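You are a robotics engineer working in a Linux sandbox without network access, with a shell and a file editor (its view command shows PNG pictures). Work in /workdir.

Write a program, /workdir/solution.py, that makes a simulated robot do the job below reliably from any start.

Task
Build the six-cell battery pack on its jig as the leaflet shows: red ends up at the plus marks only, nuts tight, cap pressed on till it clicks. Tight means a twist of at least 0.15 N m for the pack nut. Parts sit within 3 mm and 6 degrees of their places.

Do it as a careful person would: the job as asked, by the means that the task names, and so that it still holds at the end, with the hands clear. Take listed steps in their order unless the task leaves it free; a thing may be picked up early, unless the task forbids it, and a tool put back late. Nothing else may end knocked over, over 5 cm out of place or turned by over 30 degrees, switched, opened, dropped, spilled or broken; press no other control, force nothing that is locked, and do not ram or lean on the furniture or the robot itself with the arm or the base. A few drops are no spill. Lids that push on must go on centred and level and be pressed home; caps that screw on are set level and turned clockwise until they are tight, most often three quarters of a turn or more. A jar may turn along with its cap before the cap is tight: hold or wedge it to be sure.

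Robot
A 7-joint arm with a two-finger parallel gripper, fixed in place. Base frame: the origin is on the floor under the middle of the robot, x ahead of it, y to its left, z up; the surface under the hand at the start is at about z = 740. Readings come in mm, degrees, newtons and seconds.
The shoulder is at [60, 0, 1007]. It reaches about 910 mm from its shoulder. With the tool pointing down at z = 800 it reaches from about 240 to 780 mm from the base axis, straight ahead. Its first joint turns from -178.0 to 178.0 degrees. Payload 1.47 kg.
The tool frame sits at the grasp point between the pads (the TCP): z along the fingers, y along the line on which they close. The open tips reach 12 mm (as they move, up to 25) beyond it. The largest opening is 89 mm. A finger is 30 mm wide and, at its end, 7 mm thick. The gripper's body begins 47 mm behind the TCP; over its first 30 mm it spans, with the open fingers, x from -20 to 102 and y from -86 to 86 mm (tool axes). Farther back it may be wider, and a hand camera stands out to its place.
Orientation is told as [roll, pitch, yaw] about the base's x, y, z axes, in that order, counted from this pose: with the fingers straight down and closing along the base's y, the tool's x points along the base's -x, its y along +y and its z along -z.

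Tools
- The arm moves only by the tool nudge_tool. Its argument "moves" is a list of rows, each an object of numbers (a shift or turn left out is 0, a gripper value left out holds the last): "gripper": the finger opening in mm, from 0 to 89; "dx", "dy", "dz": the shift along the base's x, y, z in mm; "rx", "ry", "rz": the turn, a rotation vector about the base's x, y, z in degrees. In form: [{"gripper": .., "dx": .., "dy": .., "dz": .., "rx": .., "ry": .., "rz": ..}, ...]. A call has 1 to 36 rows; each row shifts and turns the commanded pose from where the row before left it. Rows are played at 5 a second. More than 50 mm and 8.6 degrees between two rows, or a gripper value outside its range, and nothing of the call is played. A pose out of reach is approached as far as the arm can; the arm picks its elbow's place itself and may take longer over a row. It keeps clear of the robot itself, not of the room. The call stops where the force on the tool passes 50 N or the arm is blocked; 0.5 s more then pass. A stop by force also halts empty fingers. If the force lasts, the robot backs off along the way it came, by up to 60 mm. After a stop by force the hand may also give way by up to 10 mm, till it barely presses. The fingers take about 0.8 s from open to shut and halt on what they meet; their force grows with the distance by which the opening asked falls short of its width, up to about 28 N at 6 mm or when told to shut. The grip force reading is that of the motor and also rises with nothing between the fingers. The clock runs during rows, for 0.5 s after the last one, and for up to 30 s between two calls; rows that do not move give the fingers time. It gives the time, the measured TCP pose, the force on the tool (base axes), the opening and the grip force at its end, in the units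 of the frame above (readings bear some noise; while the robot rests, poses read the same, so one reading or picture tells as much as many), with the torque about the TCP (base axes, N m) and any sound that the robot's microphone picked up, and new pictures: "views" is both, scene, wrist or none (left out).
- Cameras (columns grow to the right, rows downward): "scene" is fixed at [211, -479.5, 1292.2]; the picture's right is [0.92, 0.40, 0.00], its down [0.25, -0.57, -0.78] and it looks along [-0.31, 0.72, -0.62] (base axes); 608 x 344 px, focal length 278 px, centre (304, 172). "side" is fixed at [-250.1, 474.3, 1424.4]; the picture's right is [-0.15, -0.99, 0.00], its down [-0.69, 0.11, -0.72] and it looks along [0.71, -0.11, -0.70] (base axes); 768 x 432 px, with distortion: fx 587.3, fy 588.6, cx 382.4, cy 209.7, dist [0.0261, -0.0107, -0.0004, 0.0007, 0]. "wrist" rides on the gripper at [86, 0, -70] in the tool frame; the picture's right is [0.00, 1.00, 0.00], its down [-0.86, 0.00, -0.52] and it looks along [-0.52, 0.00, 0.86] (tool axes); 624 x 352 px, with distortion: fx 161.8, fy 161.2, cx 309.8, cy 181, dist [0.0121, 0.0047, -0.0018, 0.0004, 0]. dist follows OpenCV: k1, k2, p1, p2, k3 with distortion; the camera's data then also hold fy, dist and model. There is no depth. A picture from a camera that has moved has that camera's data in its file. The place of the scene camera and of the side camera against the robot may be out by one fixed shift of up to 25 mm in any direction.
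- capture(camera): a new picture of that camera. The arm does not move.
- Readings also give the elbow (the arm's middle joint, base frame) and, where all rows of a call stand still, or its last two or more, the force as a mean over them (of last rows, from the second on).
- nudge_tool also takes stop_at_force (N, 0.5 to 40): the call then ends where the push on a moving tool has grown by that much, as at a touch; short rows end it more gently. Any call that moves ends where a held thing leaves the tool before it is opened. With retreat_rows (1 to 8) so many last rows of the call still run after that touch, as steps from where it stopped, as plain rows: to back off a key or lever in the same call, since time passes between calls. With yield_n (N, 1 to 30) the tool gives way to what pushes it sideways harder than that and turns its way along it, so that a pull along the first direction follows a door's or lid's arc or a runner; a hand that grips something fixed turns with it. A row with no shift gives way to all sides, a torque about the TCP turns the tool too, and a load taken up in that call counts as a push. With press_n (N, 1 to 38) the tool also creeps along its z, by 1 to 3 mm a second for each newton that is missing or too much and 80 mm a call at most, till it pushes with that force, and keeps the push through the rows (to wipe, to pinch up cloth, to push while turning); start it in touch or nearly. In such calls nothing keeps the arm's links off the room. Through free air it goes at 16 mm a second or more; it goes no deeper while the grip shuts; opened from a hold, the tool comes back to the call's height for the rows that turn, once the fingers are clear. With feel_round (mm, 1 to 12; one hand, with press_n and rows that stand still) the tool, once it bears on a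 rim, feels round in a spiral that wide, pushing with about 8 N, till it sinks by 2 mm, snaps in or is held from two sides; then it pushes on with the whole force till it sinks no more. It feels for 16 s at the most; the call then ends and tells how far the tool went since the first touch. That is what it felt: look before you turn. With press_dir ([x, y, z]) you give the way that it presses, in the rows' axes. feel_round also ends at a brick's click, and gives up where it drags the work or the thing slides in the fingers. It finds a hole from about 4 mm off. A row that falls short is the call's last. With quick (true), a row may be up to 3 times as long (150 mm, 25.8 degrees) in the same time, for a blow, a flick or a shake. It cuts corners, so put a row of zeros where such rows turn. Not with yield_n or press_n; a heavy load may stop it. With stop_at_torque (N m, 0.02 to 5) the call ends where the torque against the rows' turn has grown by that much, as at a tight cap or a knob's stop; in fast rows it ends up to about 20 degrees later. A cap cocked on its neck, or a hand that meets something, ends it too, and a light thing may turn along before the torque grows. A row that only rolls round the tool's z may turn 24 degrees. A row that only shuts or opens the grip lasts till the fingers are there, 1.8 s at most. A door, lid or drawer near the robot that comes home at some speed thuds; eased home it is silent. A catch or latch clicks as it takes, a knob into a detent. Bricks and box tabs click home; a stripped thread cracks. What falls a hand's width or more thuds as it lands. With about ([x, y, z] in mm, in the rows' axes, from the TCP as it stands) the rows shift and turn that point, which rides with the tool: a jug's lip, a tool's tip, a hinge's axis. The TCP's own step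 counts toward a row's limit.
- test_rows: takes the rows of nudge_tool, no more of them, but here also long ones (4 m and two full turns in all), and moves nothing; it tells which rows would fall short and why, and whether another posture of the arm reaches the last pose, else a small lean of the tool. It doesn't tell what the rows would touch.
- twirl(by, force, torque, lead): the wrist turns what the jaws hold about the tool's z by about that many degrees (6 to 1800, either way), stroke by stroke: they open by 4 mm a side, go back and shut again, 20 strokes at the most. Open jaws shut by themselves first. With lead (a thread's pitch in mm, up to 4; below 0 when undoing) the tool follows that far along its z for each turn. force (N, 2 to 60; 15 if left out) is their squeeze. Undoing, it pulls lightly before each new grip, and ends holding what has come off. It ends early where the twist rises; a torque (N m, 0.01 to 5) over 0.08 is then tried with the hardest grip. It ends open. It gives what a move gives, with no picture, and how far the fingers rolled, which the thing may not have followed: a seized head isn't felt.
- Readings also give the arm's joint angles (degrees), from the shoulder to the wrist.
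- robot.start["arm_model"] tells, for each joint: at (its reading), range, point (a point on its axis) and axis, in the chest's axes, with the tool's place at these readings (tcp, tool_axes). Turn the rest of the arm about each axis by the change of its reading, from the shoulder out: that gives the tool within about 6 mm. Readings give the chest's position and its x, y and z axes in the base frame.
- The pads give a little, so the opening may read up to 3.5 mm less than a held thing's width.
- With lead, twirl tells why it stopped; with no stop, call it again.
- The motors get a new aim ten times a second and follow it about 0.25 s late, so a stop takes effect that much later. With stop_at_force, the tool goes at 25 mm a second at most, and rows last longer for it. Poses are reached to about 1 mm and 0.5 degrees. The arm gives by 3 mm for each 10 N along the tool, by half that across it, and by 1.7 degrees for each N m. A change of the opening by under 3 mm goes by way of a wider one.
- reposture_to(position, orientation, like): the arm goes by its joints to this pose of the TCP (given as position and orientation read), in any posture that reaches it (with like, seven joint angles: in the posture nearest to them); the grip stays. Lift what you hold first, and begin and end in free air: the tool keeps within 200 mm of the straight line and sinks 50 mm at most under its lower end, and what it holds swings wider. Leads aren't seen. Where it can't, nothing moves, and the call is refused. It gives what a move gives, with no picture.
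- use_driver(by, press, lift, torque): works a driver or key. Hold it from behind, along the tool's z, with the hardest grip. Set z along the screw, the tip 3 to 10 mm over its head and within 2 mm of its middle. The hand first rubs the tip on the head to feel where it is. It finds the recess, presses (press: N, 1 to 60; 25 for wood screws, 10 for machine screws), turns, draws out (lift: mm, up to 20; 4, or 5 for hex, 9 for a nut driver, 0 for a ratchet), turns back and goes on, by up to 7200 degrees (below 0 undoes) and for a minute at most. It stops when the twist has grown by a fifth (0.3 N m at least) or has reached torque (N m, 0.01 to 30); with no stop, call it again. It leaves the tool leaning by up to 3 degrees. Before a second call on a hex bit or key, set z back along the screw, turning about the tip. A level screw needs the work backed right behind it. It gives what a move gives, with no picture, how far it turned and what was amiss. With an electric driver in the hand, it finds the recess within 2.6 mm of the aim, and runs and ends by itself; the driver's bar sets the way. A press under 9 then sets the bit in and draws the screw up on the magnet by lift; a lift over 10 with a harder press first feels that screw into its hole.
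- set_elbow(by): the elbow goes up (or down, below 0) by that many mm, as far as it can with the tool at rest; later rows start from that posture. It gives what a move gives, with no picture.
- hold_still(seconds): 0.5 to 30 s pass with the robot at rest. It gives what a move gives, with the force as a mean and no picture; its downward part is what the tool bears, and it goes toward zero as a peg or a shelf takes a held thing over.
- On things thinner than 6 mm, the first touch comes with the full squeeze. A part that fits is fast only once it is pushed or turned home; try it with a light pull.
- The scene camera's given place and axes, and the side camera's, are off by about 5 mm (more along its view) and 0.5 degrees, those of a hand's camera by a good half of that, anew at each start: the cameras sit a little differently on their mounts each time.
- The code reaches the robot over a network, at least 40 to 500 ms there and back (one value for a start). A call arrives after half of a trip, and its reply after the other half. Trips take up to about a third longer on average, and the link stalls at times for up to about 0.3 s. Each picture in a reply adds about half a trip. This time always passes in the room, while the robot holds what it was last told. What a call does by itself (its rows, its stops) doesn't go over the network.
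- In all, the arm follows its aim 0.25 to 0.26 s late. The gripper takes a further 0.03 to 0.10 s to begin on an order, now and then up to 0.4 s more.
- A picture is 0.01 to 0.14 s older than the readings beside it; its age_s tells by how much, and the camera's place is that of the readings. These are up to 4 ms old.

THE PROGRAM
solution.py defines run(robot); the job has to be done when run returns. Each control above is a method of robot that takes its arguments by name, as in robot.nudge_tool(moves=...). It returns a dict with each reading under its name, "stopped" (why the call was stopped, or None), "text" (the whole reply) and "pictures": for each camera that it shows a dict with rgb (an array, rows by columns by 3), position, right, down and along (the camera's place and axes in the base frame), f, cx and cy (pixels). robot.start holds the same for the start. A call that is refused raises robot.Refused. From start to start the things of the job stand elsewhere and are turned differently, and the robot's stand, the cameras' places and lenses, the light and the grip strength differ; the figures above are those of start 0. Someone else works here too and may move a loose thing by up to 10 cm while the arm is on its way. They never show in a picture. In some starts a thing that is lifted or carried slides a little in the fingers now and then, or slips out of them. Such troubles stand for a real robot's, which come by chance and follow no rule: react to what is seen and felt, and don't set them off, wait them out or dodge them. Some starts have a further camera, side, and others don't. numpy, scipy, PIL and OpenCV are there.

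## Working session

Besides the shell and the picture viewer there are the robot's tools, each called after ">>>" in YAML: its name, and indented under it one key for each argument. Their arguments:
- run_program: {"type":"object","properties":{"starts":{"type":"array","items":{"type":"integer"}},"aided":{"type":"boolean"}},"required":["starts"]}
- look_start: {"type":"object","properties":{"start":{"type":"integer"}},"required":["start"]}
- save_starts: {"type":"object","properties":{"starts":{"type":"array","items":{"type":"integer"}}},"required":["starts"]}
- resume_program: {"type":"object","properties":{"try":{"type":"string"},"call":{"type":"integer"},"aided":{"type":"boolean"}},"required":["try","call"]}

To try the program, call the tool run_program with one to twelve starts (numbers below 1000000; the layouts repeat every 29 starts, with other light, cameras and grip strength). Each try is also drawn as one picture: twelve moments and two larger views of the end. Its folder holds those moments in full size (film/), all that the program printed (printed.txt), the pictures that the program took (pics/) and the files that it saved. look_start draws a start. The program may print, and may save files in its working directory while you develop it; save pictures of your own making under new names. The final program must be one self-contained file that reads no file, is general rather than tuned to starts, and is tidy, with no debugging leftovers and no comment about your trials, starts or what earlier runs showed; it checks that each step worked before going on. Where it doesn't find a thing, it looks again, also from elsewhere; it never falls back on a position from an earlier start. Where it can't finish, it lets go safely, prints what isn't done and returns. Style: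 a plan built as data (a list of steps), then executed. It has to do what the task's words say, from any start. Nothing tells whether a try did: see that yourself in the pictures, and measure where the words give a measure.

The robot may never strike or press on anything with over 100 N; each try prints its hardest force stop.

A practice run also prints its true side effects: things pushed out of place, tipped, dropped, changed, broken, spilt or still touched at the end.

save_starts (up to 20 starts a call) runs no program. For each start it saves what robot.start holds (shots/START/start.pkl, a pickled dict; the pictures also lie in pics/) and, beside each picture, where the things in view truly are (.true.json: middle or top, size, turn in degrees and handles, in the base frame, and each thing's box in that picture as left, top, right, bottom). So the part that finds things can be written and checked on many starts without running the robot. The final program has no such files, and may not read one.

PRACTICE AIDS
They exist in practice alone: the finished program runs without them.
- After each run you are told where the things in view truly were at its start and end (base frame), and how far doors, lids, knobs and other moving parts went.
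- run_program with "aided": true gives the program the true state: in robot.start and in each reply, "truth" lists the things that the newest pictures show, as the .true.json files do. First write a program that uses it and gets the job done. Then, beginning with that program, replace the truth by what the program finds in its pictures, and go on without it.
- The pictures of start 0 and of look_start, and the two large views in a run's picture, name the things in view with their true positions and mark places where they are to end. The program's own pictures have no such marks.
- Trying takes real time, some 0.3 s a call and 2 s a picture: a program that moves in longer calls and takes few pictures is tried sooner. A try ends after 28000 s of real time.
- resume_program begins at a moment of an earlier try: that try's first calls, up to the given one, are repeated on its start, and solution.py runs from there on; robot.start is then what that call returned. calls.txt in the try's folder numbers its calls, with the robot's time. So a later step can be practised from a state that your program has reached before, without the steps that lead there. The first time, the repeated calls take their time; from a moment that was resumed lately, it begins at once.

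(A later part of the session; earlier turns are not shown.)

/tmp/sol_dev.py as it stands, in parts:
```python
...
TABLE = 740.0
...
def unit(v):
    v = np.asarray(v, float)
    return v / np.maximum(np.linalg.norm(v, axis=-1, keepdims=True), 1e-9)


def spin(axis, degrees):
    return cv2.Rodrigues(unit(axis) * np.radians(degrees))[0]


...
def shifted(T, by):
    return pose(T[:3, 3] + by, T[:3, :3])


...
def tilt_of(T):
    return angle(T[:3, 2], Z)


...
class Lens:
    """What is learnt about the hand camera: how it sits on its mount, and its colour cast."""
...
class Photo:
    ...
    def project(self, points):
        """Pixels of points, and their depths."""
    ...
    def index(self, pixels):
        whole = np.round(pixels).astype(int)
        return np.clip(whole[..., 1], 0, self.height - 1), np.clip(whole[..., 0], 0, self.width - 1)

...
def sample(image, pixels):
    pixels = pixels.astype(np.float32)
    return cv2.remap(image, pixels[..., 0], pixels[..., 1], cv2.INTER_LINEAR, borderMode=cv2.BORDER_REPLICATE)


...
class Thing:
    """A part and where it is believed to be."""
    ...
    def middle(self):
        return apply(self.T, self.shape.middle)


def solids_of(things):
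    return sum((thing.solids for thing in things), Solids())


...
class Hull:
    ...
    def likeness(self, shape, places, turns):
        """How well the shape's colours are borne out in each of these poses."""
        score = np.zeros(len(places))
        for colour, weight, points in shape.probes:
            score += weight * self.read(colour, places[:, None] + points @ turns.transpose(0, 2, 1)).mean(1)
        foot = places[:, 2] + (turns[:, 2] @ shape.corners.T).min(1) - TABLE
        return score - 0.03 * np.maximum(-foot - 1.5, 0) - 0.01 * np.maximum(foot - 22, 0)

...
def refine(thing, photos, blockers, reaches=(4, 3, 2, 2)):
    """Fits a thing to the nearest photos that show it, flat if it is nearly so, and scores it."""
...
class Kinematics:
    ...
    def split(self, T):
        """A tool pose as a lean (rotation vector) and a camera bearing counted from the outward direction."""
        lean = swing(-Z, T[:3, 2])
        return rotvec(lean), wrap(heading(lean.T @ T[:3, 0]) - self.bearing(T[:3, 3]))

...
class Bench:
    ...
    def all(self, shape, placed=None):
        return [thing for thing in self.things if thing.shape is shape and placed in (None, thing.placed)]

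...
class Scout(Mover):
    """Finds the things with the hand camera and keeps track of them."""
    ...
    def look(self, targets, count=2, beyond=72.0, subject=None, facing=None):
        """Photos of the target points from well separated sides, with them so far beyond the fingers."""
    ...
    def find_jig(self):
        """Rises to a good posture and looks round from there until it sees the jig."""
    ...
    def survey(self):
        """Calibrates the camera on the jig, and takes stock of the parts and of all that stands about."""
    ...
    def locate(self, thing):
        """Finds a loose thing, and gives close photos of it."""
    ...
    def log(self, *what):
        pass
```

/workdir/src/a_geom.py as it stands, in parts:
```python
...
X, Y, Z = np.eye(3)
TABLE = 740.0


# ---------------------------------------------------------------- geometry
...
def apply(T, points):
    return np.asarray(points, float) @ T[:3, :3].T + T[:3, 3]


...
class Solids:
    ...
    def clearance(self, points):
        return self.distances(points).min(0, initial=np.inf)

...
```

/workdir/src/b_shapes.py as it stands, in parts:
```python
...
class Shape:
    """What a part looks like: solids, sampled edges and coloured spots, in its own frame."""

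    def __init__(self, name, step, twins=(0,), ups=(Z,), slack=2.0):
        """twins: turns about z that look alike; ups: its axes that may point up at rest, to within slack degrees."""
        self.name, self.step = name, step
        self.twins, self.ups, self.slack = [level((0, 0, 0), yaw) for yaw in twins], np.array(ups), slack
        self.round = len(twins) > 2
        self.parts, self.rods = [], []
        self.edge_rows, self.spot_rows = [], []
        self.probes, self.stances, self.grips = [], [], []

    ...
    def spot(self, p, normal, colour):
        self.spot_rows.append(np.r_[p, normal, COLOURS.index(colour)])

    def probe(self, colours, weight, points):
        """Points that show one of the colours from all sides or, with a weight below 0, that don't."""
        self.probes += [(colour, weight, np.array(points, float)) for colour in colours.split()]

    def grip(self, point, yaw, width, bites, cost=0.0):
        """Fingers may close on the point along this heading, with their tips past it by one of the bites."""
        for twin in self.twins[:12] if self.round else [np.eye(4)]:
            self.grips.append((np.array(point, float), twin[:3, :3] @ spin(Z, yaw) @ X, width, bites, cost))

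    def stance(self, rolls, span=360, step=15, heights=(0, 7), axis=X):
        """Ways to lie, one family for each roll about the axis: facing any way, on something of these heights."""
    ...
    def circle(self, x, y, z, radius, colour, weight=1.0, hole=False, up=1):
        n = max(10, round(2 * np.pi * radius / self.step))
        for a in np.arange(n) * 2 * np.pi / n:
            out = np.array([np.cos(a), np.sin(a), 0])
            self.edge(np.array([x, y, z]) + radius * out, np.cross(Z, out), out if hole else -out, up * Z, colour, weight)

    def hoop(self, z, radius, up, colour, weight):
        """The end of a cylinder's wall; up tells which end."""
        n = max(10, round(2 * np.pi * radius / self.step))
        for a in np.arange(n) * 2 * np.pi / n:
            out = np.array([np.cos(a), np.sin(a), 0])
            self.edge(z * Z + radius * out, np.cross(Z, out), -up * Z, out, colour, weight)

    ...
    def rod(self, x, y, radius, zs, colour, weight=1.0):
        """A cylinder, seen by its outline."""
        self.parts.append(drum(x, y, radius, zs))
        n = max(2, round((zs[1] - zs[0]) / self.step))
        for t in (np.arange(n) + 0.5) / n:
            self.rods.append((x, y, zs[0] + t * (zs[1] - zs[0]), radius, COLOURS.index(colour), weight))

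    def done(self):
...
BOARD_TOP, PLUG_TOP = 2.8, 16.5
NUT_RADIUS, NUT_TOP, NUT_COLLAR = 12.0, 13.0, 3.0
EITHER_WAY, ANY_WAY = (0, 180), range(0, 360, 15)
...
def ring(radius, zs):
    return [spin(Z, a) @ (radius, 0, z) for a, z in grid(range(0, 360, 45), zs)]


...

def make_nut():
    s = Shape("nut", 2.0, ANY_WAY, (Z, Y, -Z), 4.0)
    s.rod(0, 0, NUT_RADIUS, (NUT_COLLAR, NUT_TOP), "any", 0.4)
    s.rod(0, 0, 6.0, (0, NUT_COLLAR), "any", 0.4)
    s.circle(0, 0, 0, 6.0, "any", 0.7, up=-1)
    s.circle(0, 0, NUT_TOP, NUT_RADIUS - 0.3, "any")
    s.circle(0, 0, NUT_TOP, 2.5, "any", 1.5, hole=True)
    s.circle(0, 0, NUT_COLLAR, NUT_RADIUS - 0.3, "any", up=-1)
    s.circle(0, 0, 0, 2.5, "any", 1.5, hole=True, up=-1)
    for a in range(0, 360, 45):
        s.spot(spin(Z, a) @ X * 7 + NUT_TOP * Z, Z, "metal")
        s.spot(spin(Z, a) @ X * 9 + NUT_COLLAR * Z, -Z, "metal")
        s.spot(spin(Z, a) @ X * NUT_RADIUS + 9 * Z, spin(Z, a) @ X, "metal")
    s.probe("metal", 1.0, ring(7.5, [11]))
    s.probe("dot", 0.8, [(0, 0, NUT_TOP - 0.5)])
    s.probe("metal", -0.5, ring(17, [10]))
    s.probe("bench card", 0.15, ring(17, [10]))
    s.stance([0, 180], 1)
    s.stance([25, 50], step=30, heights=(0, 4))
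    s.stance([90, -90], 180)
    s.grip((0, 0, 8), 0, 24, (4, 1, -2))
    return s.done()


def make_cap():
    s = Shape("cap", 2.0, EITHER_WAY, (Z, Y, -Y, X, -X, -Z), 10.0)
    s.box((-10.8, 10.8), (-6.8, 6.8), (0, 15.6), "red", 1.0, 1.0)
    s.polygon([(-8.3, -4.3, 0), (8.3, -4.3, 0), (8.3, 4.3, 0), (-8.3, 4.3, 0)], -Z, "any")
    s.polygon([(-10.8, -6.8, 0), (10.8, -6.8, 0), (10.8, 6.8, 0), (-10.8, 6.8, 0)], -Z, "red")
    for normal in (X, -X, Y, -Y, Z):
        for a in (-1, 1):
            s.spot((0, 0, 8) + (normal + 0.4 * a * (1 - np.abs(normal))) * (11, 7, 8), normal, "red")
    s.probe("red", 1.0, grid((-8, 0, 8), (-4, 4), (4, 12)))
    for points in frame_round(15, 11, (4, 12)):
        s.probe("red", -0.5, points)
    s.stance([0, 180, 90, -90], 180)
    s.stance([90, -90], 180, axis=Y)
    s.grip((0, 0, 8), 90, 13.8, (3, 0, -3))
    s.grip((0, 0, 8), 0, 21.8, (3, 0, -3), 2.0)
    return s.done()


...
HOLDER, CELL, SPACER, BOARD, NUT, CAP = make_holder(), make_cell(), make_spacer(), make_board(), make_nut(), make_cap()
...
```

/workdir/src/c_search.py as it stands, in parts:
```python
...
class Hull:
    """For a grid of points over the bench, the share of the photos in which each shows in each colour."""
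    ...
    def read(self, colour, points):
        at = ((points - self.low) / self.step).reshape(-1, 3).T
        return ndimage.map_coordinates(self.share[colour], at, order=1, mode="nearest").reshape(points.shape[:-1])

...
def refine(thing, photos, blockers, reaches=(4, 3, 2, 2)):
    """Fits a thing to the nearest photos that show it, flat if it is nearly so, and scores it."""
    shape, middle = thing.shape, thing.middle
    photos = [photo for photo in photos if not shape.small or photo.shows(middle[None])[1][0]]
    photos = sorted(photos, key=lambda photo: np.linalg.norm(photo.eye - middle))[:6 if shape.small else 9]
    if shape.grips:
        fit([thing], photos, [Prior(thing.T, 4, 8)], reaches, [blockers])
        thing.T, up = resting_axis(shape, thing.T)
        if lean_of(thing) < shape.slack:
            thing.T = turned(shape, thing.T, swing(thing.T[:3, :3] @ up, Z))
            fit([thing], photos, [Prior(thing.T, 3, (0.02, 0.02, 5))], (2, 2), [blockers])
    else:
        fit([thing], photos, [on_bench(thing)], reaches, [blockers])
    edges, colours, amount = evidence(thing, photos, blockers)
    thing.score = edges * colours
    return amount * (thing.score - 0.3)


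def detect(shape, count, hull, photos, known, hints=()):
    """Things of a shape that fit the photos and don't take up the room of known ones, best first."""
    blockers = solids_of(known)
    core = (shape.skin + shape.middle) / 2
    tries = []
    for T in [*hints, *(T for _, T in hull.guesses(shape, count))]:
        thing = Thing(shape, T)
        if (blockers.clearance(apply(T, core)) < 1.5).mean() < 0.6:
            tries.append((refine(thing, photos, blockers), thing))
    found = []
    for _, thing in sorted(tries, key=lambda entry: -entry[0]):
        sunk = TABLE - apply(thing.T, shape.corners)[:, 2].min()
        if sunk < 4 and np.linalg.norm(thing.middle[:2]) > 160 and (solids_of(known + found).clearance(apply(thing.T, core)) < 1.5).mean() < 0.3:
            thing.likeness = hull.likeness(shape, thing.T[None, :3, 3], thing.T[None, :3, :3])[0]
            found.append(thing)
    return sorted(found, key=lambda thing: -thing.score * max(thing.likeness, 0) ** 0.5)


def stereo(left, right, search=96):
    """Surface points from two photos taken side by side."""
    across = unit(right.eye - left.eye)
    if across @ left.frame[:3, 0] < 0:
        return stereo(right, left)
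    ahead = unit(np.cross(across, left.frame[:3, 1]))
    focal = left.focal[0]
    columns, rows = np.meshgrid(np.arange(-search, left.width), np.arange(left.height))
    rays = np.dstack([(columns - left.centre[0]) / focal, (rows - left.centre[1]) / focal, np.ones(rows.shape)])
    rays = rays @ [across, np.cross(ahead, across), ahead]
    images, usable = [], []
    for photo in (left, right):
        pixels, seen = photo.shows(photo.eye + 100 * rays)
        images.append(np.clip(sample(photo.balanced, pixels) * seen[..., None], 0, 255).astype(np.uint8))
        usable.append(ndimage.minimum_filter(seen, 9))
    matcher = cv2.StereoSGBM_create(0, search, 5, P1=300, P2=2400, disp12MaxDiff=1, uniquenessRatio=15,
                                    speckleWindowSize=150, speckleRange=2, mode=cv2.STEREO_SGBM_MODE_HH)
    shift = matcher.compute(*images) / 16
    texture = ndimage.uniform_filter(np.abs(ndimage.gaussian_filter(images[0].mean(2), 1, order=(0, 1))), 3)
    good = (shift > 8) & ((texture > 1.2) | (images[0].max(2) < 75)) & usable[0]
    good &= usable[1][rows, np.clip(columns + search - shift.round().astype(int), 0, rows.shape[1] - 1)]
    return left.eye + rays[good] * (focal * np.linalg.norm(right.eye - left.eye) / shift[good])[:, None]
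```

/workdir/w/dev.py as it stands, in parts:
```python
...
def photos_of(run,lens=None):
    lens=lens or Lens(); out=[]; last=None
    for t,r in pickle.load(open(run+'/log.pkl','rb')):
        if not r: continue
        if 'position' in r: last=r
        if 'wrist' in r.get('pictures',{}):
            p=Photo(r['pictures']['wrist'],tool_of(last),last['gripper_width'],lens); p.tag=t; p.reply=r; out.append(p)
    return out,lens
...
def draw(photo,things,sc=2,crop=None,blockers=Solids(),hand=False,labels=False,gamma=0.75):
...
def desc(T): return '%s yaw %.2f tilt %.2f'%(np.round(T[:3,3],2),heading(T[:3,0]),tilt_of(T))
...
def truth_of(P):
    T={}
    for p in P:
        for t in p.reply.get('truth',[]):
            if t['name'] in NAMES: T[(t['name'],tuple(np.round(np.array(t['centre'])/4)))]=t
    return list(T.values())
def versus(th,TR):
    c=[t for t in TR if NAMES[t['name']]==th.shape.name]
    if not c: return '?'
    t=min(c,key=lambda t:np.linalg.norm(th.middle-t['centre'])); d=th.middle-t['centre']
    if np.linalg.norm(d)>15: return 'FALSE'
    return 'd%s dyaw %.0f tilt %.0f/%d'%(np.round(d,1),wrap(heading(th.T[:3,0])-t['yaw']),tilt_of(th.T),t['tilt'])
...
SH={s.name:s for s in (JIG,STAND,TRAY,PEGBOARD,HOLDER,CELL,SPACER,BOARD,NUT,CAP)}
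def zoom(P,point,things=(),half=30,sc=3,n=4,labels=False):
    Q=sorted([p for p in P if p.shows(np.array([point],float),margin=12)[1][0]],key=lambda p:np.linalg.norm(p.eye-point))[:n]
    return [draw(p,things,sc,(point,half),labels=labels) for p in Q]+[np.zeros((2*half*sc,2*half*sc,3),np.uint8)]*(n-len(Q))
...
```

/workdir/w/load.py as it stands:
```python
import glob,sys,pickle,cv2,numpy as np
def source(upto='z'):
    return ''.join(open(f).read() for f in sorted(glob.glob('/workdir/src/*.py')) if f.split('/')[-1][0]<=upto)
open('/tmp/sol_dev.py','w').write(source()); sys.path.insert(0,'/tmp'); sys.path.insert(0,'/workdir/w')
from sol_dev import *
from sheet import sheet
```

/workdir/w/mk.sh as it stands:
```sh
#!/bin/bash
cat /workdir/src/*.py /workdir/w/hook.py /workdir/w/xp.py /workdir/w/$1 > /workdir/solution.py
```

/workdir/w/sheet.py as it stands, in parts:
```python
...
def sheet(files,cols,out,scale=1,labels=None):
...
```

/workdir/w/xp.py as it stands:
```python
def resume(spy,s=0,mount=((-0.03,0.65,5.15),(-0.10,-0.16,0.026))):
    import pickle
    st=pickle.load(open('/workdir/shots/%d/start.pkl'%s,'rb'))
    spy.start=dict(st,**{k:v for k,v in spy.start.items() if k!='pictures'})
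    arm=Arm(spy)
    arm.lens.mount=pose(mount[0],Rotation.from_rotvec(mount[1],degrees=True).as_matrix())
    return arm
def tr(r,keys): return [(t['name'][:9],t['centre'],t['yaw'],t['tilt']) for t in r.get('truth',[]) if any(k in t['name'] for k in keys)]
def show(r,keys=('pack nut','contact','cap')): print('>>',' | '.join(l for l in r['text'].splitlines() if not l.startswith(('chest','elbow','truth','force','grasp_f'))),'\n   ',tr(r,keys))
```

View /workdir/w/a.png

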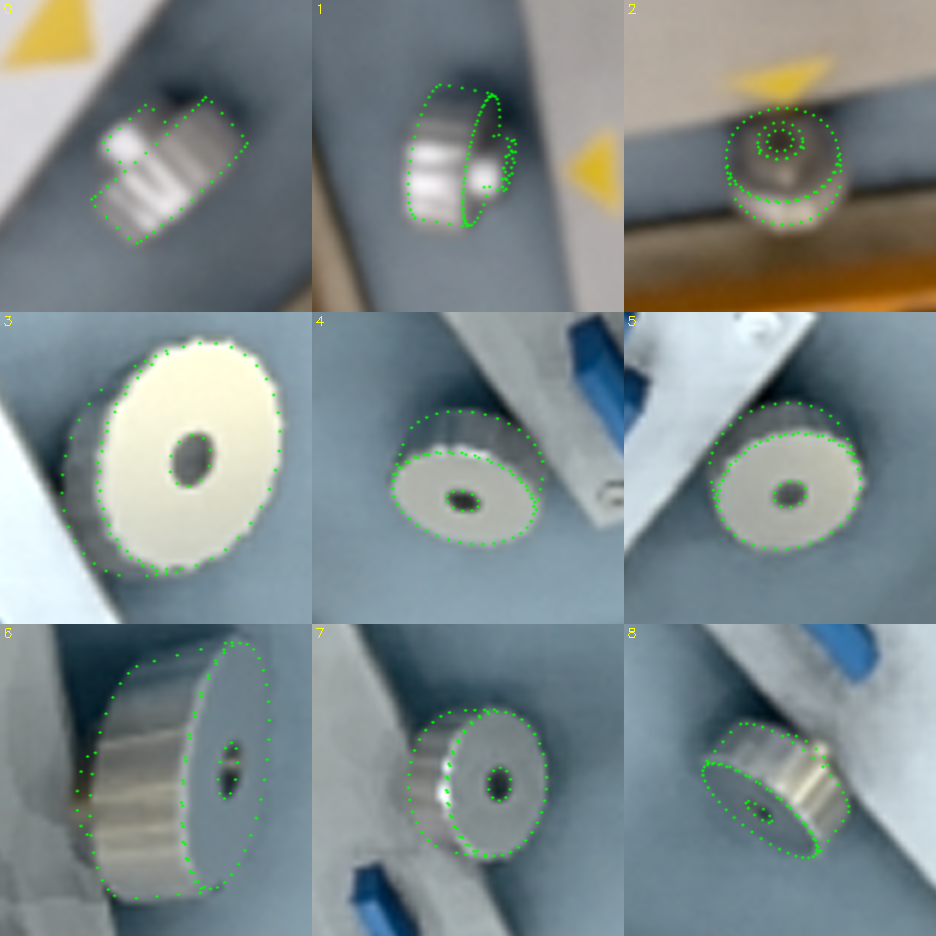

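```bash
cd /workdir && python3 - <<'E'
p='src/b_shapes.py'; s=open(p).read()
a=s.index("def make_nut():"); b=s.index("def make_cap():")
s=s[:a]+'''def make_nut():
    """It mirrors its surroundings, so its colour counts for little."""
    s = Shape("nut", 2.0, ANY_WAY, (Z, Y, -Z), 4.0, gloss=0.6)
    for radius, zs in ((NUT_RADIUS, (NUT_COLLAR, NUT_TOP)), (4.2, (0, NUT_COLLAR))):
        s.rod(0, 0, radius, zs, "any", 0.6)
        s.hoop(zs[0], radius, -1, "any", 0.4)
        s.circle(0, 0, zs[0], radius - 0.2, "any", 0.8, up=-1)
    s.hoop(NUT_TOP, NUT_RADIUS, 1, "any", 0.4)
    s.circle(0, 0, NUT_TOP, NUT_RADIUS - 0.2, "any")
    s.circle(0, 0, NUT_TOP, 2.6, "any", 1.5, hole=True)
    s.circle(0, 0, 0, 2.6, "any", 1.0, hole=True, up=-1)
    for a in range(0, 360, 45):
        s.spot(spin(Z, a) @ X * 7 + NUT_TOP * Z, Z, "metal")
        s.spot(spin(Z, a) @ X * 9 + NUT_COLLAR * Z, -Z, "metal")
        s.spot(spin(Z, a) @ X * NUT_RADIUS + 9 * Z, spin(Z, a) @ X, "metal")
    s.probe("metal", 1.0, ring(7.5, [10]))
    s.probe("dot", 0.8, [(0, 0, NUT_TOP - 0.5)])
    s.probe("metal", -0.5, ring(17, [10]))
    s.probe("bench card", 0.15, ring(17, [10]))
    s.stance([0, 180], 1)
    s.stance([25, 50], step=30, heights=(0, 4))
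    s.stance([90], heights=[0])
    s.grip((0, 0, 8.5), 0, 23.5, (4, 1, -2))
    return s.done()


'''+s[b:]
s=s.replace("NUT_RADIUS, NUT_TOP, NUT_COLLAR = 12.0, 13.0, 3.0","NUT_RADIUS, NUT_TOP, NUT_COLLAR = 11.8, 13.0, 4.0")
s=s.replace("ups=(Z,), slack=2.0):","ups=(Z,), slack=2.0, gloss=0.0):").replace("self.name, self.step = name, step","self.name, self.step, self.gloss = name, step, gloss")
open(p,'w').write(s)
p='src/c_search.py'; s=open(p).read()
s=s.replace("thing.score = edges * colours","thing.score = edges * (colours + shape.gloss * (1 - colours))")
open(p,'w').write(s)
E
cd w; cat > t9.py <<'E'
from dev import *
import time
runs=sorted(glob.glob('../runs/017_*'))+['../runs/019_start14','../runs/019_start19','../runs/019_start5']
for run in runs:
    if len(sys.argv)>1 and run.split('start')[1] not in sys.argv[1:]: continue
    if '019' in run:
        things,mount,cl=pickle.load(open(run+'/world.pkl','rb')); lens=Lens(); lens.mount=mount
        P,lens=photos_of(run,lens); TR=truth_of(P); P=[p for p in P if p.tag==''][-12:]
    else:
        things,mount=pickle.load(open('/tmp/%s.pkl'%run[8:],'rb')); lens=Lens(); lens.mount=mount
        P,lens=photos_of(run,lens); TR=truth_of(P); P=P[-12:]
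    known=[Thing(SH[n],T) for n,T in things if n!='nut']
    H=Hull(P,known[0].T[:3,3],400,4); t=time.time()
    f=detect(NUT,14,H,P,known)
    print(run[8:],'%.0fs'%(time.time()-t),[t['tilt'] for t in TR if t['name']=='pack nut'],' '.join('%.2f/%.2f%s(%d)'%(th.score,th.likeness,{'F':'F','?':'?'}.get(versus(th,TR)[0],'*'),tilt_of(th.T)) for th in f[:7]),[i for i,th in enumerate(f) if versus(th,TR)[0]=='d'])
E
python3 t9.py
```

```text
017_start0 4s [7, 0] 0.82/1.85*(7) 0.74/1.81*(0) 0.28/0.88F(46) 0.31/0.68F(11) 0.26/0.97F(52) 0.28/0.78F(171) 0.26/0.94F(174) [0, 1]
017_start1 4s [16, 0] 0.83/1.64*(14) 0.78/1.84*(0) 0.51/1.10F(175) 0.38/0.94F(52) 0.32/1.04F(48) 0.32/0.95F(4) 0.32/0.97F(94) [0, 1, 8]
017_start10 4s [0, 0] 0.86/1.85*(0) 0.82/1.84*(0) 0.44/1.04F(82) 0.38/1.01F(7) 0.35/0.98F(28) 0.37/0.82F(15) 0.33/1.06F(4) [0, 1]
017_start11 4s [0, 0] 0.81/1.86*(0) 0.63/1.27*(6) 0.33/1.17F(54) 0.29/1.06F(36) 0.35/0.66F(59) 0.28/0.98F(46) 0.30/0.81F(30) [0, 1]
017_start12 4s [] 0.71/1.62?(0) 0.51/1.59?(172) 0.50/1.16?(47) 0.27/0.97?(20) 0.27/0.86?(57) 0.26/0.73?(179) 0.23/0.96?(0) []
017_start14 4s [90, 0] 0.68/1.77*(0) 0.40/1.11F(51) 0.36/0.97F(0) 0.28/1.11F(179) 0.30/0.90*(179) 0.27/0.98F(37) 0.29/0.79F(49) [0, 4]
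017_start3 4s [0, 0] 0.80/1.81*(0) 0.78/1.82*(0) 0.38/0.89F(174) 0.36/0.87F(90) 0.34/0.98F(23) 0.30/0.87F(169) 0.26/1.03F(8) [0, 1]
017_start7 4s [0, 0] 0.81/1.88*(0) 0.81/1.77*(5) 0.38/1.83*(169) 0.35/0.98F(50) 0.36/0.65F(16) 0.32/0.80F(66) 0.30/0.88F(22) [0, 1, 2]
017_start8 4s [0, 0] 0.85/1.89*(0) 0.80/1.65*(4) 0.41/1.19F(44) 0.39/0.90F(95) 0.43/0.69F(175) 0.30/1.31*(89) 0.39/0.60F(89) [0, 1, 5]
017_start9 5s [0, 0] 0.80/1.83*(0) 0.79/1.84*(0) 0.33/0.70F(53) 0.26/1.11F(40) 0.29/0.79F(38) 0.32/0.68F(5) 0.24/0.92F(39) [0, 1]
019_start14 4s [90, 0] 0.69/1.84*(0) 0.31/1.08F(45) 0.34/0.82F(48) 0.33/0.85F(11) 0.27/1.22F(52) 0.26/0.91F(39) 0.31/0.67F(179) [0, 7]
019_start19 5s [14, 49] 0.74/1.50*(13) 0.43/0.97*(51) 0.40/1.00F(8) 0.35/1.09F(5) 0.33/0.99F(62) 0.34/0.92F(47) 0.34/0.75F(169) [0, 1, 13]
019_start5 4s [0, 0] 0.87/1.69*(7) 0.76/1.74*(0) 0.38/0.57F(179) 0.28/0.83F(23) 0.28/0.83F(0) 0.33/0.56F(20) 0.26/0.87F(8) [0, 1]
```

```bash
cd /workdir/w && cat > t10.py <<'E'
from dev import *
import time
exec(open('t9.py').read().split("    H=Hull")[0].replace("for run in runs:","def load(run):").replace("    if len(sys.argv)>1 and run.split('start')[1] not in sys.argv[1:]: continue\n","")+"    return P,TR,known\n")
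ims=[]
for run in ['../runs/017_start14','../runs/019_start14','../runs/017_start12','../runs/019_start19']:
    P,TR,known=load(run)
    H=Hull(P,known[0].T[:3,3],400,4); t=time.time()
    f=detect(NUT,14,H,P,known); bl=solids_of(known); out=[]
    for th in f[1:9]:
        tries=[]
        for fam in NUT.stances:
            for T in fam:
                o=Thing(NUT,shifted(T,np.r_[th.middle[:2],TABLE])); a=refine(o,P,bl); tries.append((a,o))
        a,o=max(tries,key=lambda e:e[0]); lk=H.likeness(NUT,o.T[None,:3,3],o.T[None,:3,:3])[0]
        out.append('%.2f>%.2f/%.2f%s(%d)'%(th.score,o.score,lk,{'F':'F','?':'?'}.get(versus(o,TR)[0],'*'),tilt_of(o.T)))
        ims+=zoom(P,o.middle,[o],half=20,sc=4,n=1)
    print(run[8:],'%.0fs'%(time.time()-t),' '.join(out))
sheet(ims,8,'a.png',1)
E
python3 t10.py
```

```text
017_start14 29s 0.40>0.31/0.34F(57) 0.36>0.40/0.92F(4) 0.28>0.45/0.31F(0) 0.30>0.42/0.64*(19) 0.27>0.33/0.51F(90) 0.29>0.30/0.87F(38) 0.26>0.38/0.55F(29) 0.24>0.33/0.70F(53)
019_start14 29s 0.31>0.33/1.07F(41) 0.34>0.37/0.71F(53) 0.33>0.45/0.50F(64) 0.27>0.27/1.14F(48) 0.26>0.36/0.64F(24) 0.31>0.43/-0.05F(81) 0.27>0.33/0.46*(38) 0.22>0.24/0.67F(84)
017_start12 29s 0.51>0.73/1.65?(4) 0.50>0.50/1.16?(47) 0.27>0.45/0.62?(65) 0.27>0.35/0.65?(21) 0.26>0.48/0.36?(53) 0.23>0.22/0.88?(0) 0.29>0.45/0.56?(23) 0.33>0.45/0.33?(27)
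019_start19 30s 0.43>0.43/0.97*(51) 0.40>0.40/0.87F(17) 0.35>0.38/1.10F(51) 0.33>0.43/0.56F(48) 0.34>0.34/0.91F(44) 0.34>0.35/0.63F(11) 0.27>0.34/0.18F(21) 0.27>0.34/0.26F(84)
```

View /workdir/w/a.png

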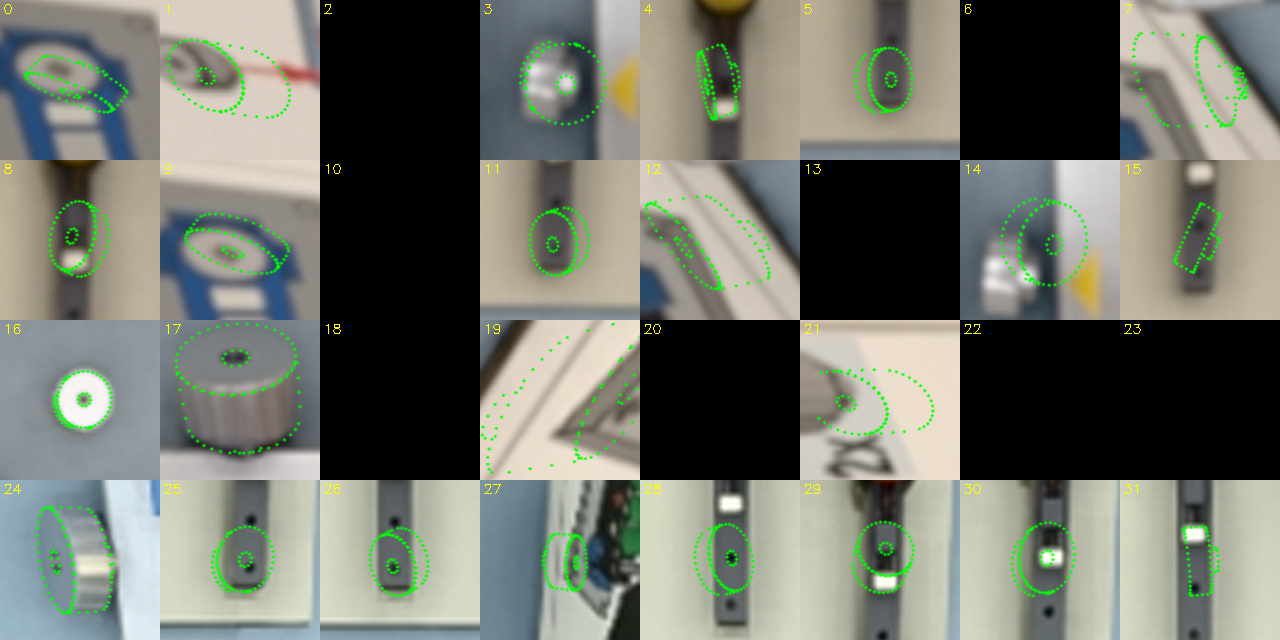

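```bash
cd /workdir && python3 - <<'E'
p='src/c_search.py'; s=open(p).read()
old=s[s.index("    found = []\n    for _, thing in sorted(tries"):s.index("def stereo")]
new='''    found = []
    for _, thing in sorted(tries, key=lambda entry: -entry[0]):
        sunk = TABLE - apply(thing.T, shape.corners)[:, 2].min()
        shared = (solids_of(known + found).clearance(apply(thing.T, core)) < 1.5).mean()
        if sunk < 4 and shared < 0.3 and np.linalg.norm(thing.middle[:2]) > BASE_RADIUS:
            around = np.array(ring(shape.radius + 10, [TABLE + 2])) + thing.middle * (1, 1, 0)
            homely = np.maximum(hull.read("bench", around), blockers.clearance(around) < 5).mean()
            thing.likeness = hull.likeness(shape, thing.T[None, :3, 3], thing.T[None, :3, :3])[0] * min(0.2 + 1.3 * homely, 1)
            found.append(thing)
    return sorted(found, key=lambda thing: -thing.score * max(thing.likeness, 0) ** 0.5)


'''
s=s.replace(old,new)
open(p,'w').write(s)
p='src/a_geom.py'; s=open(p).read()
s=s.replace("TABLE = 740.0\n","TABLE = 740.0\nBASE_RADIUS = 160.0\n")
open(p,'w').write(s)
E
cd w; python3 t9.py; cat > t11.py <<'E'
exec(open('t10.py').read().split("ims=[]")[0])
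P,TR,known=load('../runs/017_start12'); H=Hull(P,known[0].T[:3,3],400,4)
f=detect(NUT,14,H,P,known); ims=[]; print(desc(known[0].T))
for th in f[:4]:
    print(desc(th.T),th.score); ims+=zoom(P,th.middle,[],half=40,sc=3,n=4)
sheet(ims,4,'a.png',1)
E
python3 t11.py
```

```text
017_start0 4s [7, 0] 0.82/1.85*(7) 0.74/1.81*(0) 0.39/0.33F(90) 0.26/0.63F(52) 0.23/0.70F(173) 0.26/0.48F(97) 0.18/0.72F(64) [0, 1]
017_start1 4s [16, 0] 0.83/1.64*(14) 0.78/1.84*(0) 0.51/0.90F(175) 0.32/0.75F(48) 0.26/0.92*(171) 0.28/0.74F(49) 0.26/0.78F(103) [0, 1, 4]
017_start10 4s [0, 0] 0.86/1.85*(0) 0.82/1.84*(0) 0.33/0.88F(4) 0.44/0.38F(82) 0.38/0.45F(7) 0.37/0.42F(15) 0.35/0.43F(28) [0, 1]
017_start11 4s [0, 0] 0.81/1.86*(0) 0.63/1.27*(6) 0.26/0.69F(0) 0.26/0.62F(175) 0.22/0.68F(175) 0.33/0.25F(54) 0.17/0.90F(53) [0, 1]
017_start12 4s [] 0.71/1.62?(0) 0.51/1.59?(172) 0.50/1.16?(47) 0.27/0.97?(20) 0.29/0.57?(18) 0.26/0.66?(179) 0.27/0.58?(57) []
017_start14 4s [90, 0] 0.68/1.77*(0) 0.30/0.90*(179) 0.28/0.92F(179) 0.26/0.93F(23) 0.40/0.34F(51) 0.24/0.74F(4) 0.26/0.53F(25) [0, 1]
017_start3 3s [0, 0] 0.80/1.81*(0) 0.78/1.82*(0) 0.38/0.73F(174) 0.36/0.72F(90) 0.34/0.67F(23) 0.25/0.89F(9) 0.26/0.75F(179) [0, 1]
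017_start7 3s [0, 0] 0.81/1.88*(0) 0.81/1.77*(5) 0.38/1.83*(169) 0.35/0.69F(50) 0.32/0.80F(66) 0.36/0.54F(16) 0.26/0.53F(33) [0, 1, 2]
017_start8 4s [0, 0] 0.85/1.89*(0) 0.80/1.65*(4) 0.30/1.31*(89) 0.43/0.56F(175) 0.28/1.02F(25) 0.41/0.39F(44) 0.27/0.77F(96) [0, 1, 2]
017_start9 4s [0, 0] 0.80/1.83*(0) 0.79/1.84*(0) 0.26/0.77F(40) 0.24/0.64F(167) 0.33/0.21F(53) 0.32/0.20F(5) 0.29/0.19F(38) [0, 1]
019_start14 3s [90, 0] 0.69/1.84*(0) 0.33/0.83F(11) 0.27/0.75*(31) 0.28/0.65F(90) 0.31/0.52F(179) 0.26/0.68F(39) 0.26/0.55F(85) [0, 2]
019_start19 3s [14, 49] 0.74/1.50*(13) 0.43/0.97*(51) 0.33/0.68F(62) 0.30/0.73F(69) 0.40/0.30F(8) 0.35/0.36F(5) 0.23/0.71F(49) [0, 1, 7]
019_start5 3s [0, 0] 0.87/1.69*(7) 0.76/1.74*(0) 0.38/0.44F(179) 0.33/0.56F(20) 0.26/0.63F(8) 0.20/0.98F(179) 0.21/0.66F(90) [0, 1]
[378.12 433.69 740.  ] yaw -44.96 tilt 0.00
[451.37 158.05 740.08] yaw -109.96 tilt 0.00 0.7144862232413889
[452.3  160.72 767.34] yaw -126.12 tilt 172.12 0.5109508593733872
[456.13 350.11 747.62] yaw 46.28 tilt 47.50 0.4979428280490702
[ 33.77 804.92 737.89] yaw -100.12 tilt 20.64 0.2673695204656754
```

View /workdir/w/a.png

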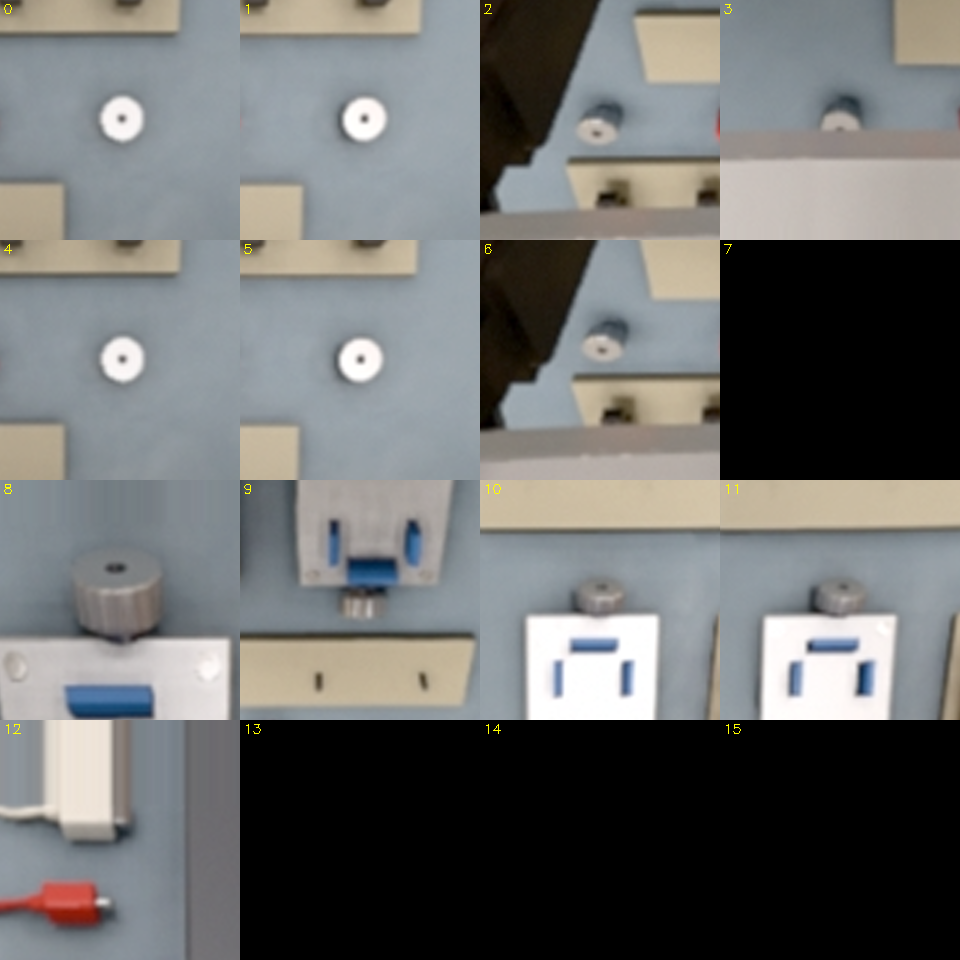

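```bash
cd /workdir && python3 - <<'E'
p='src/c_search.py'; s=open(p).read()
s=s.replace('''        if sunk < 4 and shared < 0.3 and np.linalg.norm(thing.middle[:2]) > BASE_RADIUS:
''','''        twice = any(np.linalg.norm((other.middle - thing.middle)[:2]) < 0.9 * shape.extent[:2].min()
                    for other in known + found if other.shape is shape)
        if sunk < 4 and shared < 0.3 and not twice and np.linalg.norm(thing.middle[:2]) > BASE_RADIUS:
''')
open(p,'w').write(s)
E
cd w; cat > e15.py <<'E'
def experiment(spy):
    S=Scout(spy)
    S.find_jig(); S.survey()
    cap=S.bench.all(CAP)[0]; spy.tag='loc'; S.locate(cap); spy.tag='cap'; print(desc(cap.T))
    for sg in (1,-1):
        S.look(cap.middle[None],1,55,cap,sg*cap.T[:3,2])
    _pickle.dump(([(th.shape.name,th.T) for th in S.bench.things],S.arm.lens.mount,S.bench.clutter),open('world.pkl','wb'))
E
./mk.sh e15.py
```

```text
(no output)
```

>>> run_program:
  starts: [34]
  aided: true

```text
start 34: the program ran to its end; ended at 104 s after 40 calls; force stops 0; side effects: none; picture: runs/020_start34/film.png
truly, at the start (base frame, mm): cell holder middle [505.0, 554.0, 783.0], turned -53.0 degrees; battery cell middle [277.0, 498.0, 780.0], turned -45.0 degrees; battery cell middle [230.0, 400.0, 775.0], turned -40.0 degrees; battery cell middle [287.0, 602.0, 775.0], turned 176.0 degrees; battery cell middle [351.0, 498.0, 780.0], turned -45.0 degrees; battery cell middle [248.0, 562.0, 775.0], turned 141.0 degrees; battery cell middle [387.0, 535.0, 780.0], turned -45.0 degrees; cell spacer middle [386.0, 331.0, 760.0], turned -37.0 degrees; contact board middle [453.0, 170.0, 752.0], turned 157.0 degrees; pack nut middle [493.0, 321.0, 746.0], turned 168.0 degrees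; pack nut middle [616.0, 335.0, 746.0], turned 117.0 degrees; connector cap middle [595.0, 265.0, 747.0], turned -115.0 degrees; red motor arm middle [635.0, 44.0, 770.0], turned -45.0 degrees; pack parts board middle [367.0, 306.0, 747.0], turned -37.0 degrees; yellow motor arm middle [681.0, 90.0, 770.0], turned -45.0 degrees; nut board middle [659.0, 272.0, 747.0], turned -42.0 degrees
truly, at the end (base frame, mm): cell holder middle [505.0, 554.0, 783.0], turned -53.0 degrees; battery cell middle [277.0, 498.0, 780.0], turned -45.0 degrees; battery cell middle [230.0, 400.0, 775.0], turned -40.0 degrees; battery cell middle [287.0, 602.0, 775.0], turned 176.0 degrees; battery cell middle [351.0, 498.0, 780.0], turned -45.0 degrees; battery cell middle [248.0, 562.0, 775.0], turned 141.0 degrees; battery cell middle [387.0, 535.0, 780.0], turned -45.0 degrees; cell spacer middle [386.0, 331.0, 760.0], turned -37.0 degrees; contact board middle [453.0, 170.0, 752.0], turned 157.0 degrees; pack nut middle [493.0, 321.0, 746.0], turned 168.0 degrees; pack nut middle [616.0, 335.0, 746.0], turned 117.0 degrees; connector cap middle [595.0, 265.0, 747.0], turned -115.0 degrees; nut board middle [659.0, 272.0, 747.0], turned -42.0 degrees; yellow propeller middle [734.0, 143.0, 750.0], turned -47.0 degrees; red propeller middle [780.0, 189.0, 750.0], turned -39.0 degrees; yellow motor arm middle [681.0, 90.0, 770.0], turned -45.0 degrees
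[587.52 268.55 746.66] yaw 65.20 tilt 90.00
```

```bash
cd /workdir/w && cat > t12.py <<'E'
from dev import *
run='../runs/020_start34'
things,mount,cl=pickle.load(open(run+'/world.pkl','rb')); lens=Lens(); lens.mount=mount
P,lens=photos_of(run,lens); Q=[p for p in P if p.tag]
cap=Thing(CAP,[T for n,T in things if n=='cap'][0])
ims=[draw(p,[],5,(cap.middle,26)) for p in Q]+[draw(p,[cap],5,(cap.middle,26)) for p in Q]
print([(unit(p.eye-cap.middle)@cap.T[:3,2]).round(2) for p in Q])
sheet(ims,len(Q),'a.png',1)
E
python3 t12.py
```

```text
[np.float64(-0.33), np.float64(0.43), np.float64(-0.46), np.float64(0.01), np.float64(0.71), np.float64(-0.71)]
```

View /workdir/w/a.png

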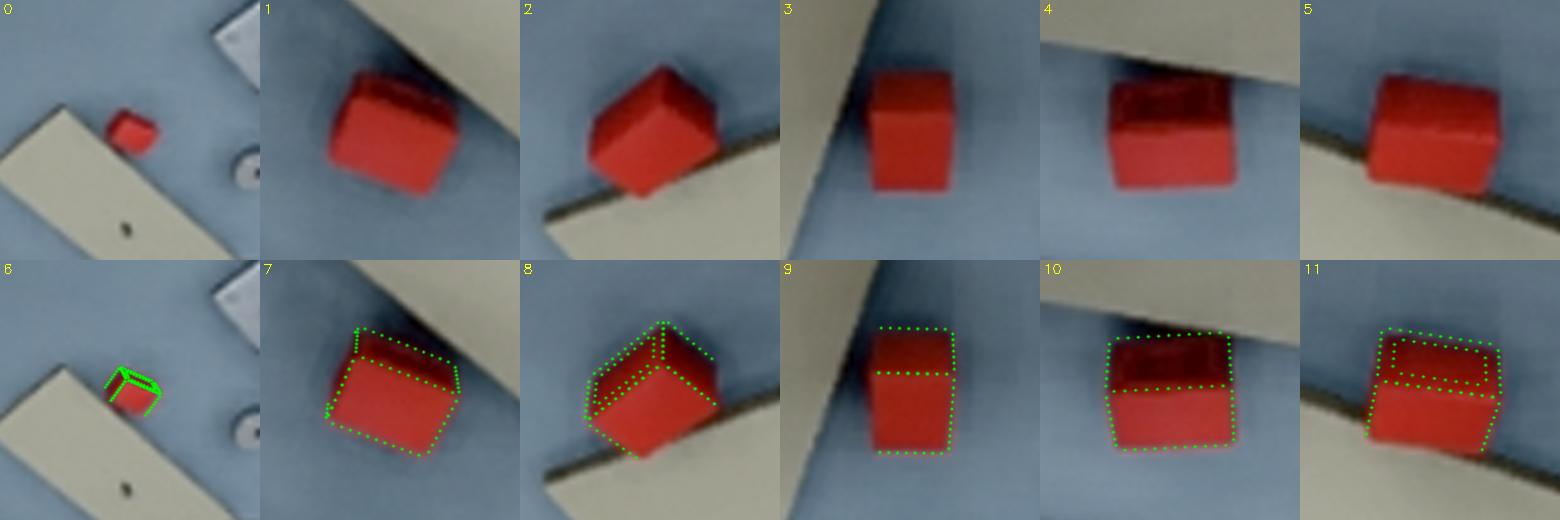

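```bash
cd /workdir/w && cat > t13.py <<'E'
from dev import *
ims=[]
def face(p,cap,up):
    gx,gy=np.meshgrid(np.arange(-13,13.1,.5),np.arange(-9,9.1,.5))
    pts=apply(cap.T,np.stack([gx,gy,0*gx+(15.6 if up>0 else 0)],-1))
    v=np.log(sample(p.balanced[...,0].copy(),p.project(pts)[0])+5)
    inner=v[(abs(gx)<6.5)&(abs(gy)<3)]; rim=v[(abs(gx)>8.7)&(abs(gx)<10)&(abs(gy)<3)]
    print(up,(unit(p.eye-cap.middle)@cap.T[:3,2]).round(2),'inner %.2f sd %.3f rim %.2f'%(inner.mean(),inner.std(),rim.mean()))
    im=np.clip((v-inner.mean())*250+128,0,255).astype(np.uint8)
    return cv2.cvtColor(cv2.resize(im,None,fx=5,fy=5,interpolation=cv2.INTER_NEAREST),cv2.COLOR_GRAY2BGR)
run='../runs/020_start34'
things,mount,cl=pickle.load(open(run+'/world.pkl','rb')); lens=Lens(); lens.mount=mount
P,lens=photos_of(run,lens); Q=[p for p in P if p.tag][1:]
cap=Thing(CAP,[T for n,T in things if n=='cap'][0])
for p in Q:
    c=unit(p.eye-cap.middle)@cap.T[:3,2]
    if abs(c)>.3: ims.append(face(p,cap,np.sign(c)))
sheet(ims,4,'a.png',1)
E
python3 t13.py
```

```text
1.0 0.43 inner 3.91 sd 0.079 rim 4.02
-1.0 -0.46 inner 4.56 sd 0.122 rim 4.49
1.0 0.71 inner 3.87 sd 0.111 rim 3.89
-1.0 -0.71 inner 4.53 sd 0.093 rim 4.40
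```

View /workdir/w/a.png

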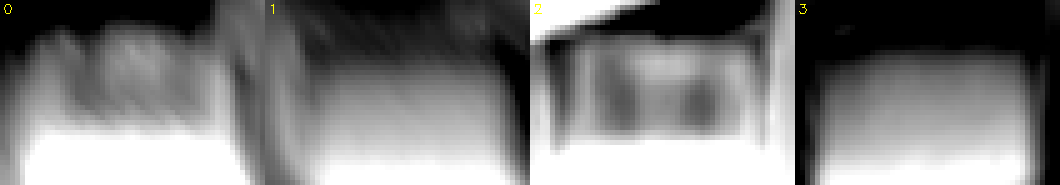

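```bash
cd /workdir/w && cat e7.py e8.py e9.py | cut -c1-220 | head -150; ls ../runs | head -60 | tr '\n' ' '
```

```text
def experiment(spy):
    arm=resume(spy); K=arm.kinematics
    def up(z=900): arm.line(pose(np.r_[arm.aim[:2,3],z],arm.aim[:3,:3]))
    def over(T,z=900,**k): up(z); arm.line(pose(np.r_[T[:2,3],z],T[:3,:3]),**k)
    r=arm.call('twirl',by=600,force=20,torque=0.22,lead=0.8); arm.lose_aim(); show(r)
    over(pose((423,276,900),hand_axes(-45)),grip=40)
    nut=Thing(NUT,pose((423.74,275.1,740.9),swing(Z,(-0.0774434,0.09730348,0.99223715))))
    R=swing(Z,nut.T[:3,2])@hand_axes(-45); a=nut.T[:3,2]
    T=pose(nut.T[:3,3]+a*31,R); arm.line(shifted(T,25*a)); spy.verbose=True; arm.line(T,step=3,stop_at_force=4); arm.photo(); arm.grip(0,2); arm.photo(); G=inverse(nut.T)@arm.tool; up(); ph=arm.photo()
    nut.T=ph.tool@inverse(G); T0=nut.T; fit([nut],[ph],[Prior(T0,(2,.5,1),(1,3,1),ph.tool[:3,:3])],(5,4,3,2,2)); G=inverse(nut.T)@ph.tool; print('inhand',desc(inverse(G)))
    jig=level((342.94,399.09,740),-45); S=jig@pose((-82,0,8+87))
    T=pose(S[:3,3]+Z*G[2,3],hand_axes(135)); over(T); arm.line(shifted(T,10*Z),rest=1); arm.photo()
    print('T',T[:3,3])
    arm.line(shifted(T,-12*Z),step=1,stop_at_force=3); arm.photo(); spy.verbose=False
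    for by in (1800,1800,1800):
        r=arm.call('twirl',by=by,force=20,torque=0.25,lead=0.8); arm.lose_aim(); show(r)
        if r['stopped']: break
    S=jig@pose((82,0,8+87)); T=pose(np.r_[S[:2,3],856],hand_axes(135)); over(T,grip=36); arm.line(T,rest=1)
    r=arm.call('twirl',by=900,force=20,torque=0.25,lead=0.8); arm.lose_aim(); show(r); show(arm.call('capture',camera='wrist'))
    up(); print(len(spy.log)-1)
def experiment(spy):
    arm=resume(spy); K=arm.kinematics
    def up(z=900): arm.line(pose(np.r_[arm.aim[:2,3],z],arm.aim[:3,:3]))
    def over(T,z=900,**k): up(z); arm.line(pose(np.r_[T[:2,3],z],T[:3,:3]),**k)
    over(pose((425,131,900),hand_axes(3)),grip=40)
    P=[]
    for b,pitch,z in((3,0,830),(3,0,800),(90,0,800),(3,0,790)):
        arm.line(pose((425,131,z),hand_axes(b,pitch)),rest=1); P.append(arm.photo())
    cap=Thing(CAP,level((425,131,740),3))
    fit([cap],P,[Prior(cap.T,(5,5,.3),(.2,.2,5))],(6,5,4,3,2,2)); print(desc(cap.T),evidence(cap,P))
    T=cap.T@pose((0,0,31),hand_axes(0)); arm.line(shifted(T,15*Z)); arm.line(T,step=3,stop_at_force=4); spy.verbose=True; arm.grip(0,2); G=inverse(cap.T)@arm.tool; arm.photo(); up(); ph=arm.photo()
    cap.T=ph.tool@inverse(G); T0=cap.T; fit([cap],[ph],[Prior(T0,(2,.5,1),(1,3,1),ph.tool[:3,:3])],(5,4,3,2,2)); print('inhand',desc(inverse(G)),desc(inverse(ph.tool)@cap.T));G=inverse(cap.T)@ph.tool
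    spy.verbose=False
    jig=level((342.94,399.09,740),-45); board=Thing(BOARD,jig@pose((0,0,82)))
    T=board.T@pose((0,0,16.5))@G; over(T); arm.line(shifted(T,12*Z),rest=1); ph=arm.photo()
    fit([board],[ph],[Prior(board.T,(1,1,.3),(.2,.2,.5))],(3,2,2),blockers=[Solids()]); print(desc(inverse(jig)@board.T))
    T=board.T@pose((0,0,16.5))@G; print('T',T[:3,3]); spy.verbose=True
    arm.line(shifted(T,3*Z),step=2); arm.line(shifted(T,-16*Z),step=1,stop_at_force=4); show(arm.call('capture',camera='wrist'),['cap'])
    for k in range(10):
        arm.line(shifted(arm.aim,-1.2*Z),rest=2); show(arm.reading,['cap'])
        if arm.reading['force'][2]>30: break
    show(arm.call('capture',camera='wrist'),['cap'])
    arm.grip(30); up(); show(arm.call('capture',camera='wrist'),['cap'])
def experiment(spy):
    arm=resume(spy); K=arm.kinematics
    def up(z=900): arm.line(pose(np.r_[arm.aim[:2,3],z],arm.aim[:3,:3]))
    def over(T,z=900,**k): up(z); arm.line(pose(np.r_[T[:2,3],z],T[:3,:3]),**k)
    spy.verbose=True
    for k in range(12):
        arm.line(shifted(arm.aim,-1.0*Z),rest=2); print(tr(arm.reading,['cap']))
        if 'sound' in arm.reading['text']: show(arm.reading)
        if arm.reading['force'][2]>28: break
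    arm.line(shifted(arm.aim,14*Z),step=1,rest=2);  print(tr(arm.reading,['cap','holder']))
    arm.line(shifted(arm.aim,-5*Z),step=1,rest=2)
    arm.grip(30); up(); print(tr(arm.call('capture',camera='wrist'),['cap']))
    jig=level((342.94,399.09,740),-45);S=jig@pose((82,0,8+87)); T=pose(np.r_[S[:2,3],854],hand_axes(45)); over(T,grip=36); arm.line(T,rest=1); arm.grip(0,2)
    for k in range(8):
        arm.follow([pose(arm.aim[:3,3],spin(Z,-2)@arm.aim[:3,:3])]*6); print(tr(arm.reading,['pack nut','holder']))
    for tq in (0.3,0.4,0.6,0.9):
        r=arm.call('twirl',by=200,force=20,torque=tq,lead=0.8); show(r)
003_start2 004_start0 005_start0 006_start10 007_start0 008_start0 009_start0 010_start0 011_start0 012_start0 013_start0 014_start1 014_start13 014_start2 014_start26 014_start6 015_start19 015_start24 015_start5 016_start11 016_start12 016_start14 016_start17 016_start2 016_start26 016_start27 017_start0 017_start1 017_start10 017_start11 017_start12 017_start14 017_start3 017_start7 017_start8 017_start9 018_start14 018_start19 018_start5 018_start7 019_start14 019_start19 019_start5 020_start34 
```

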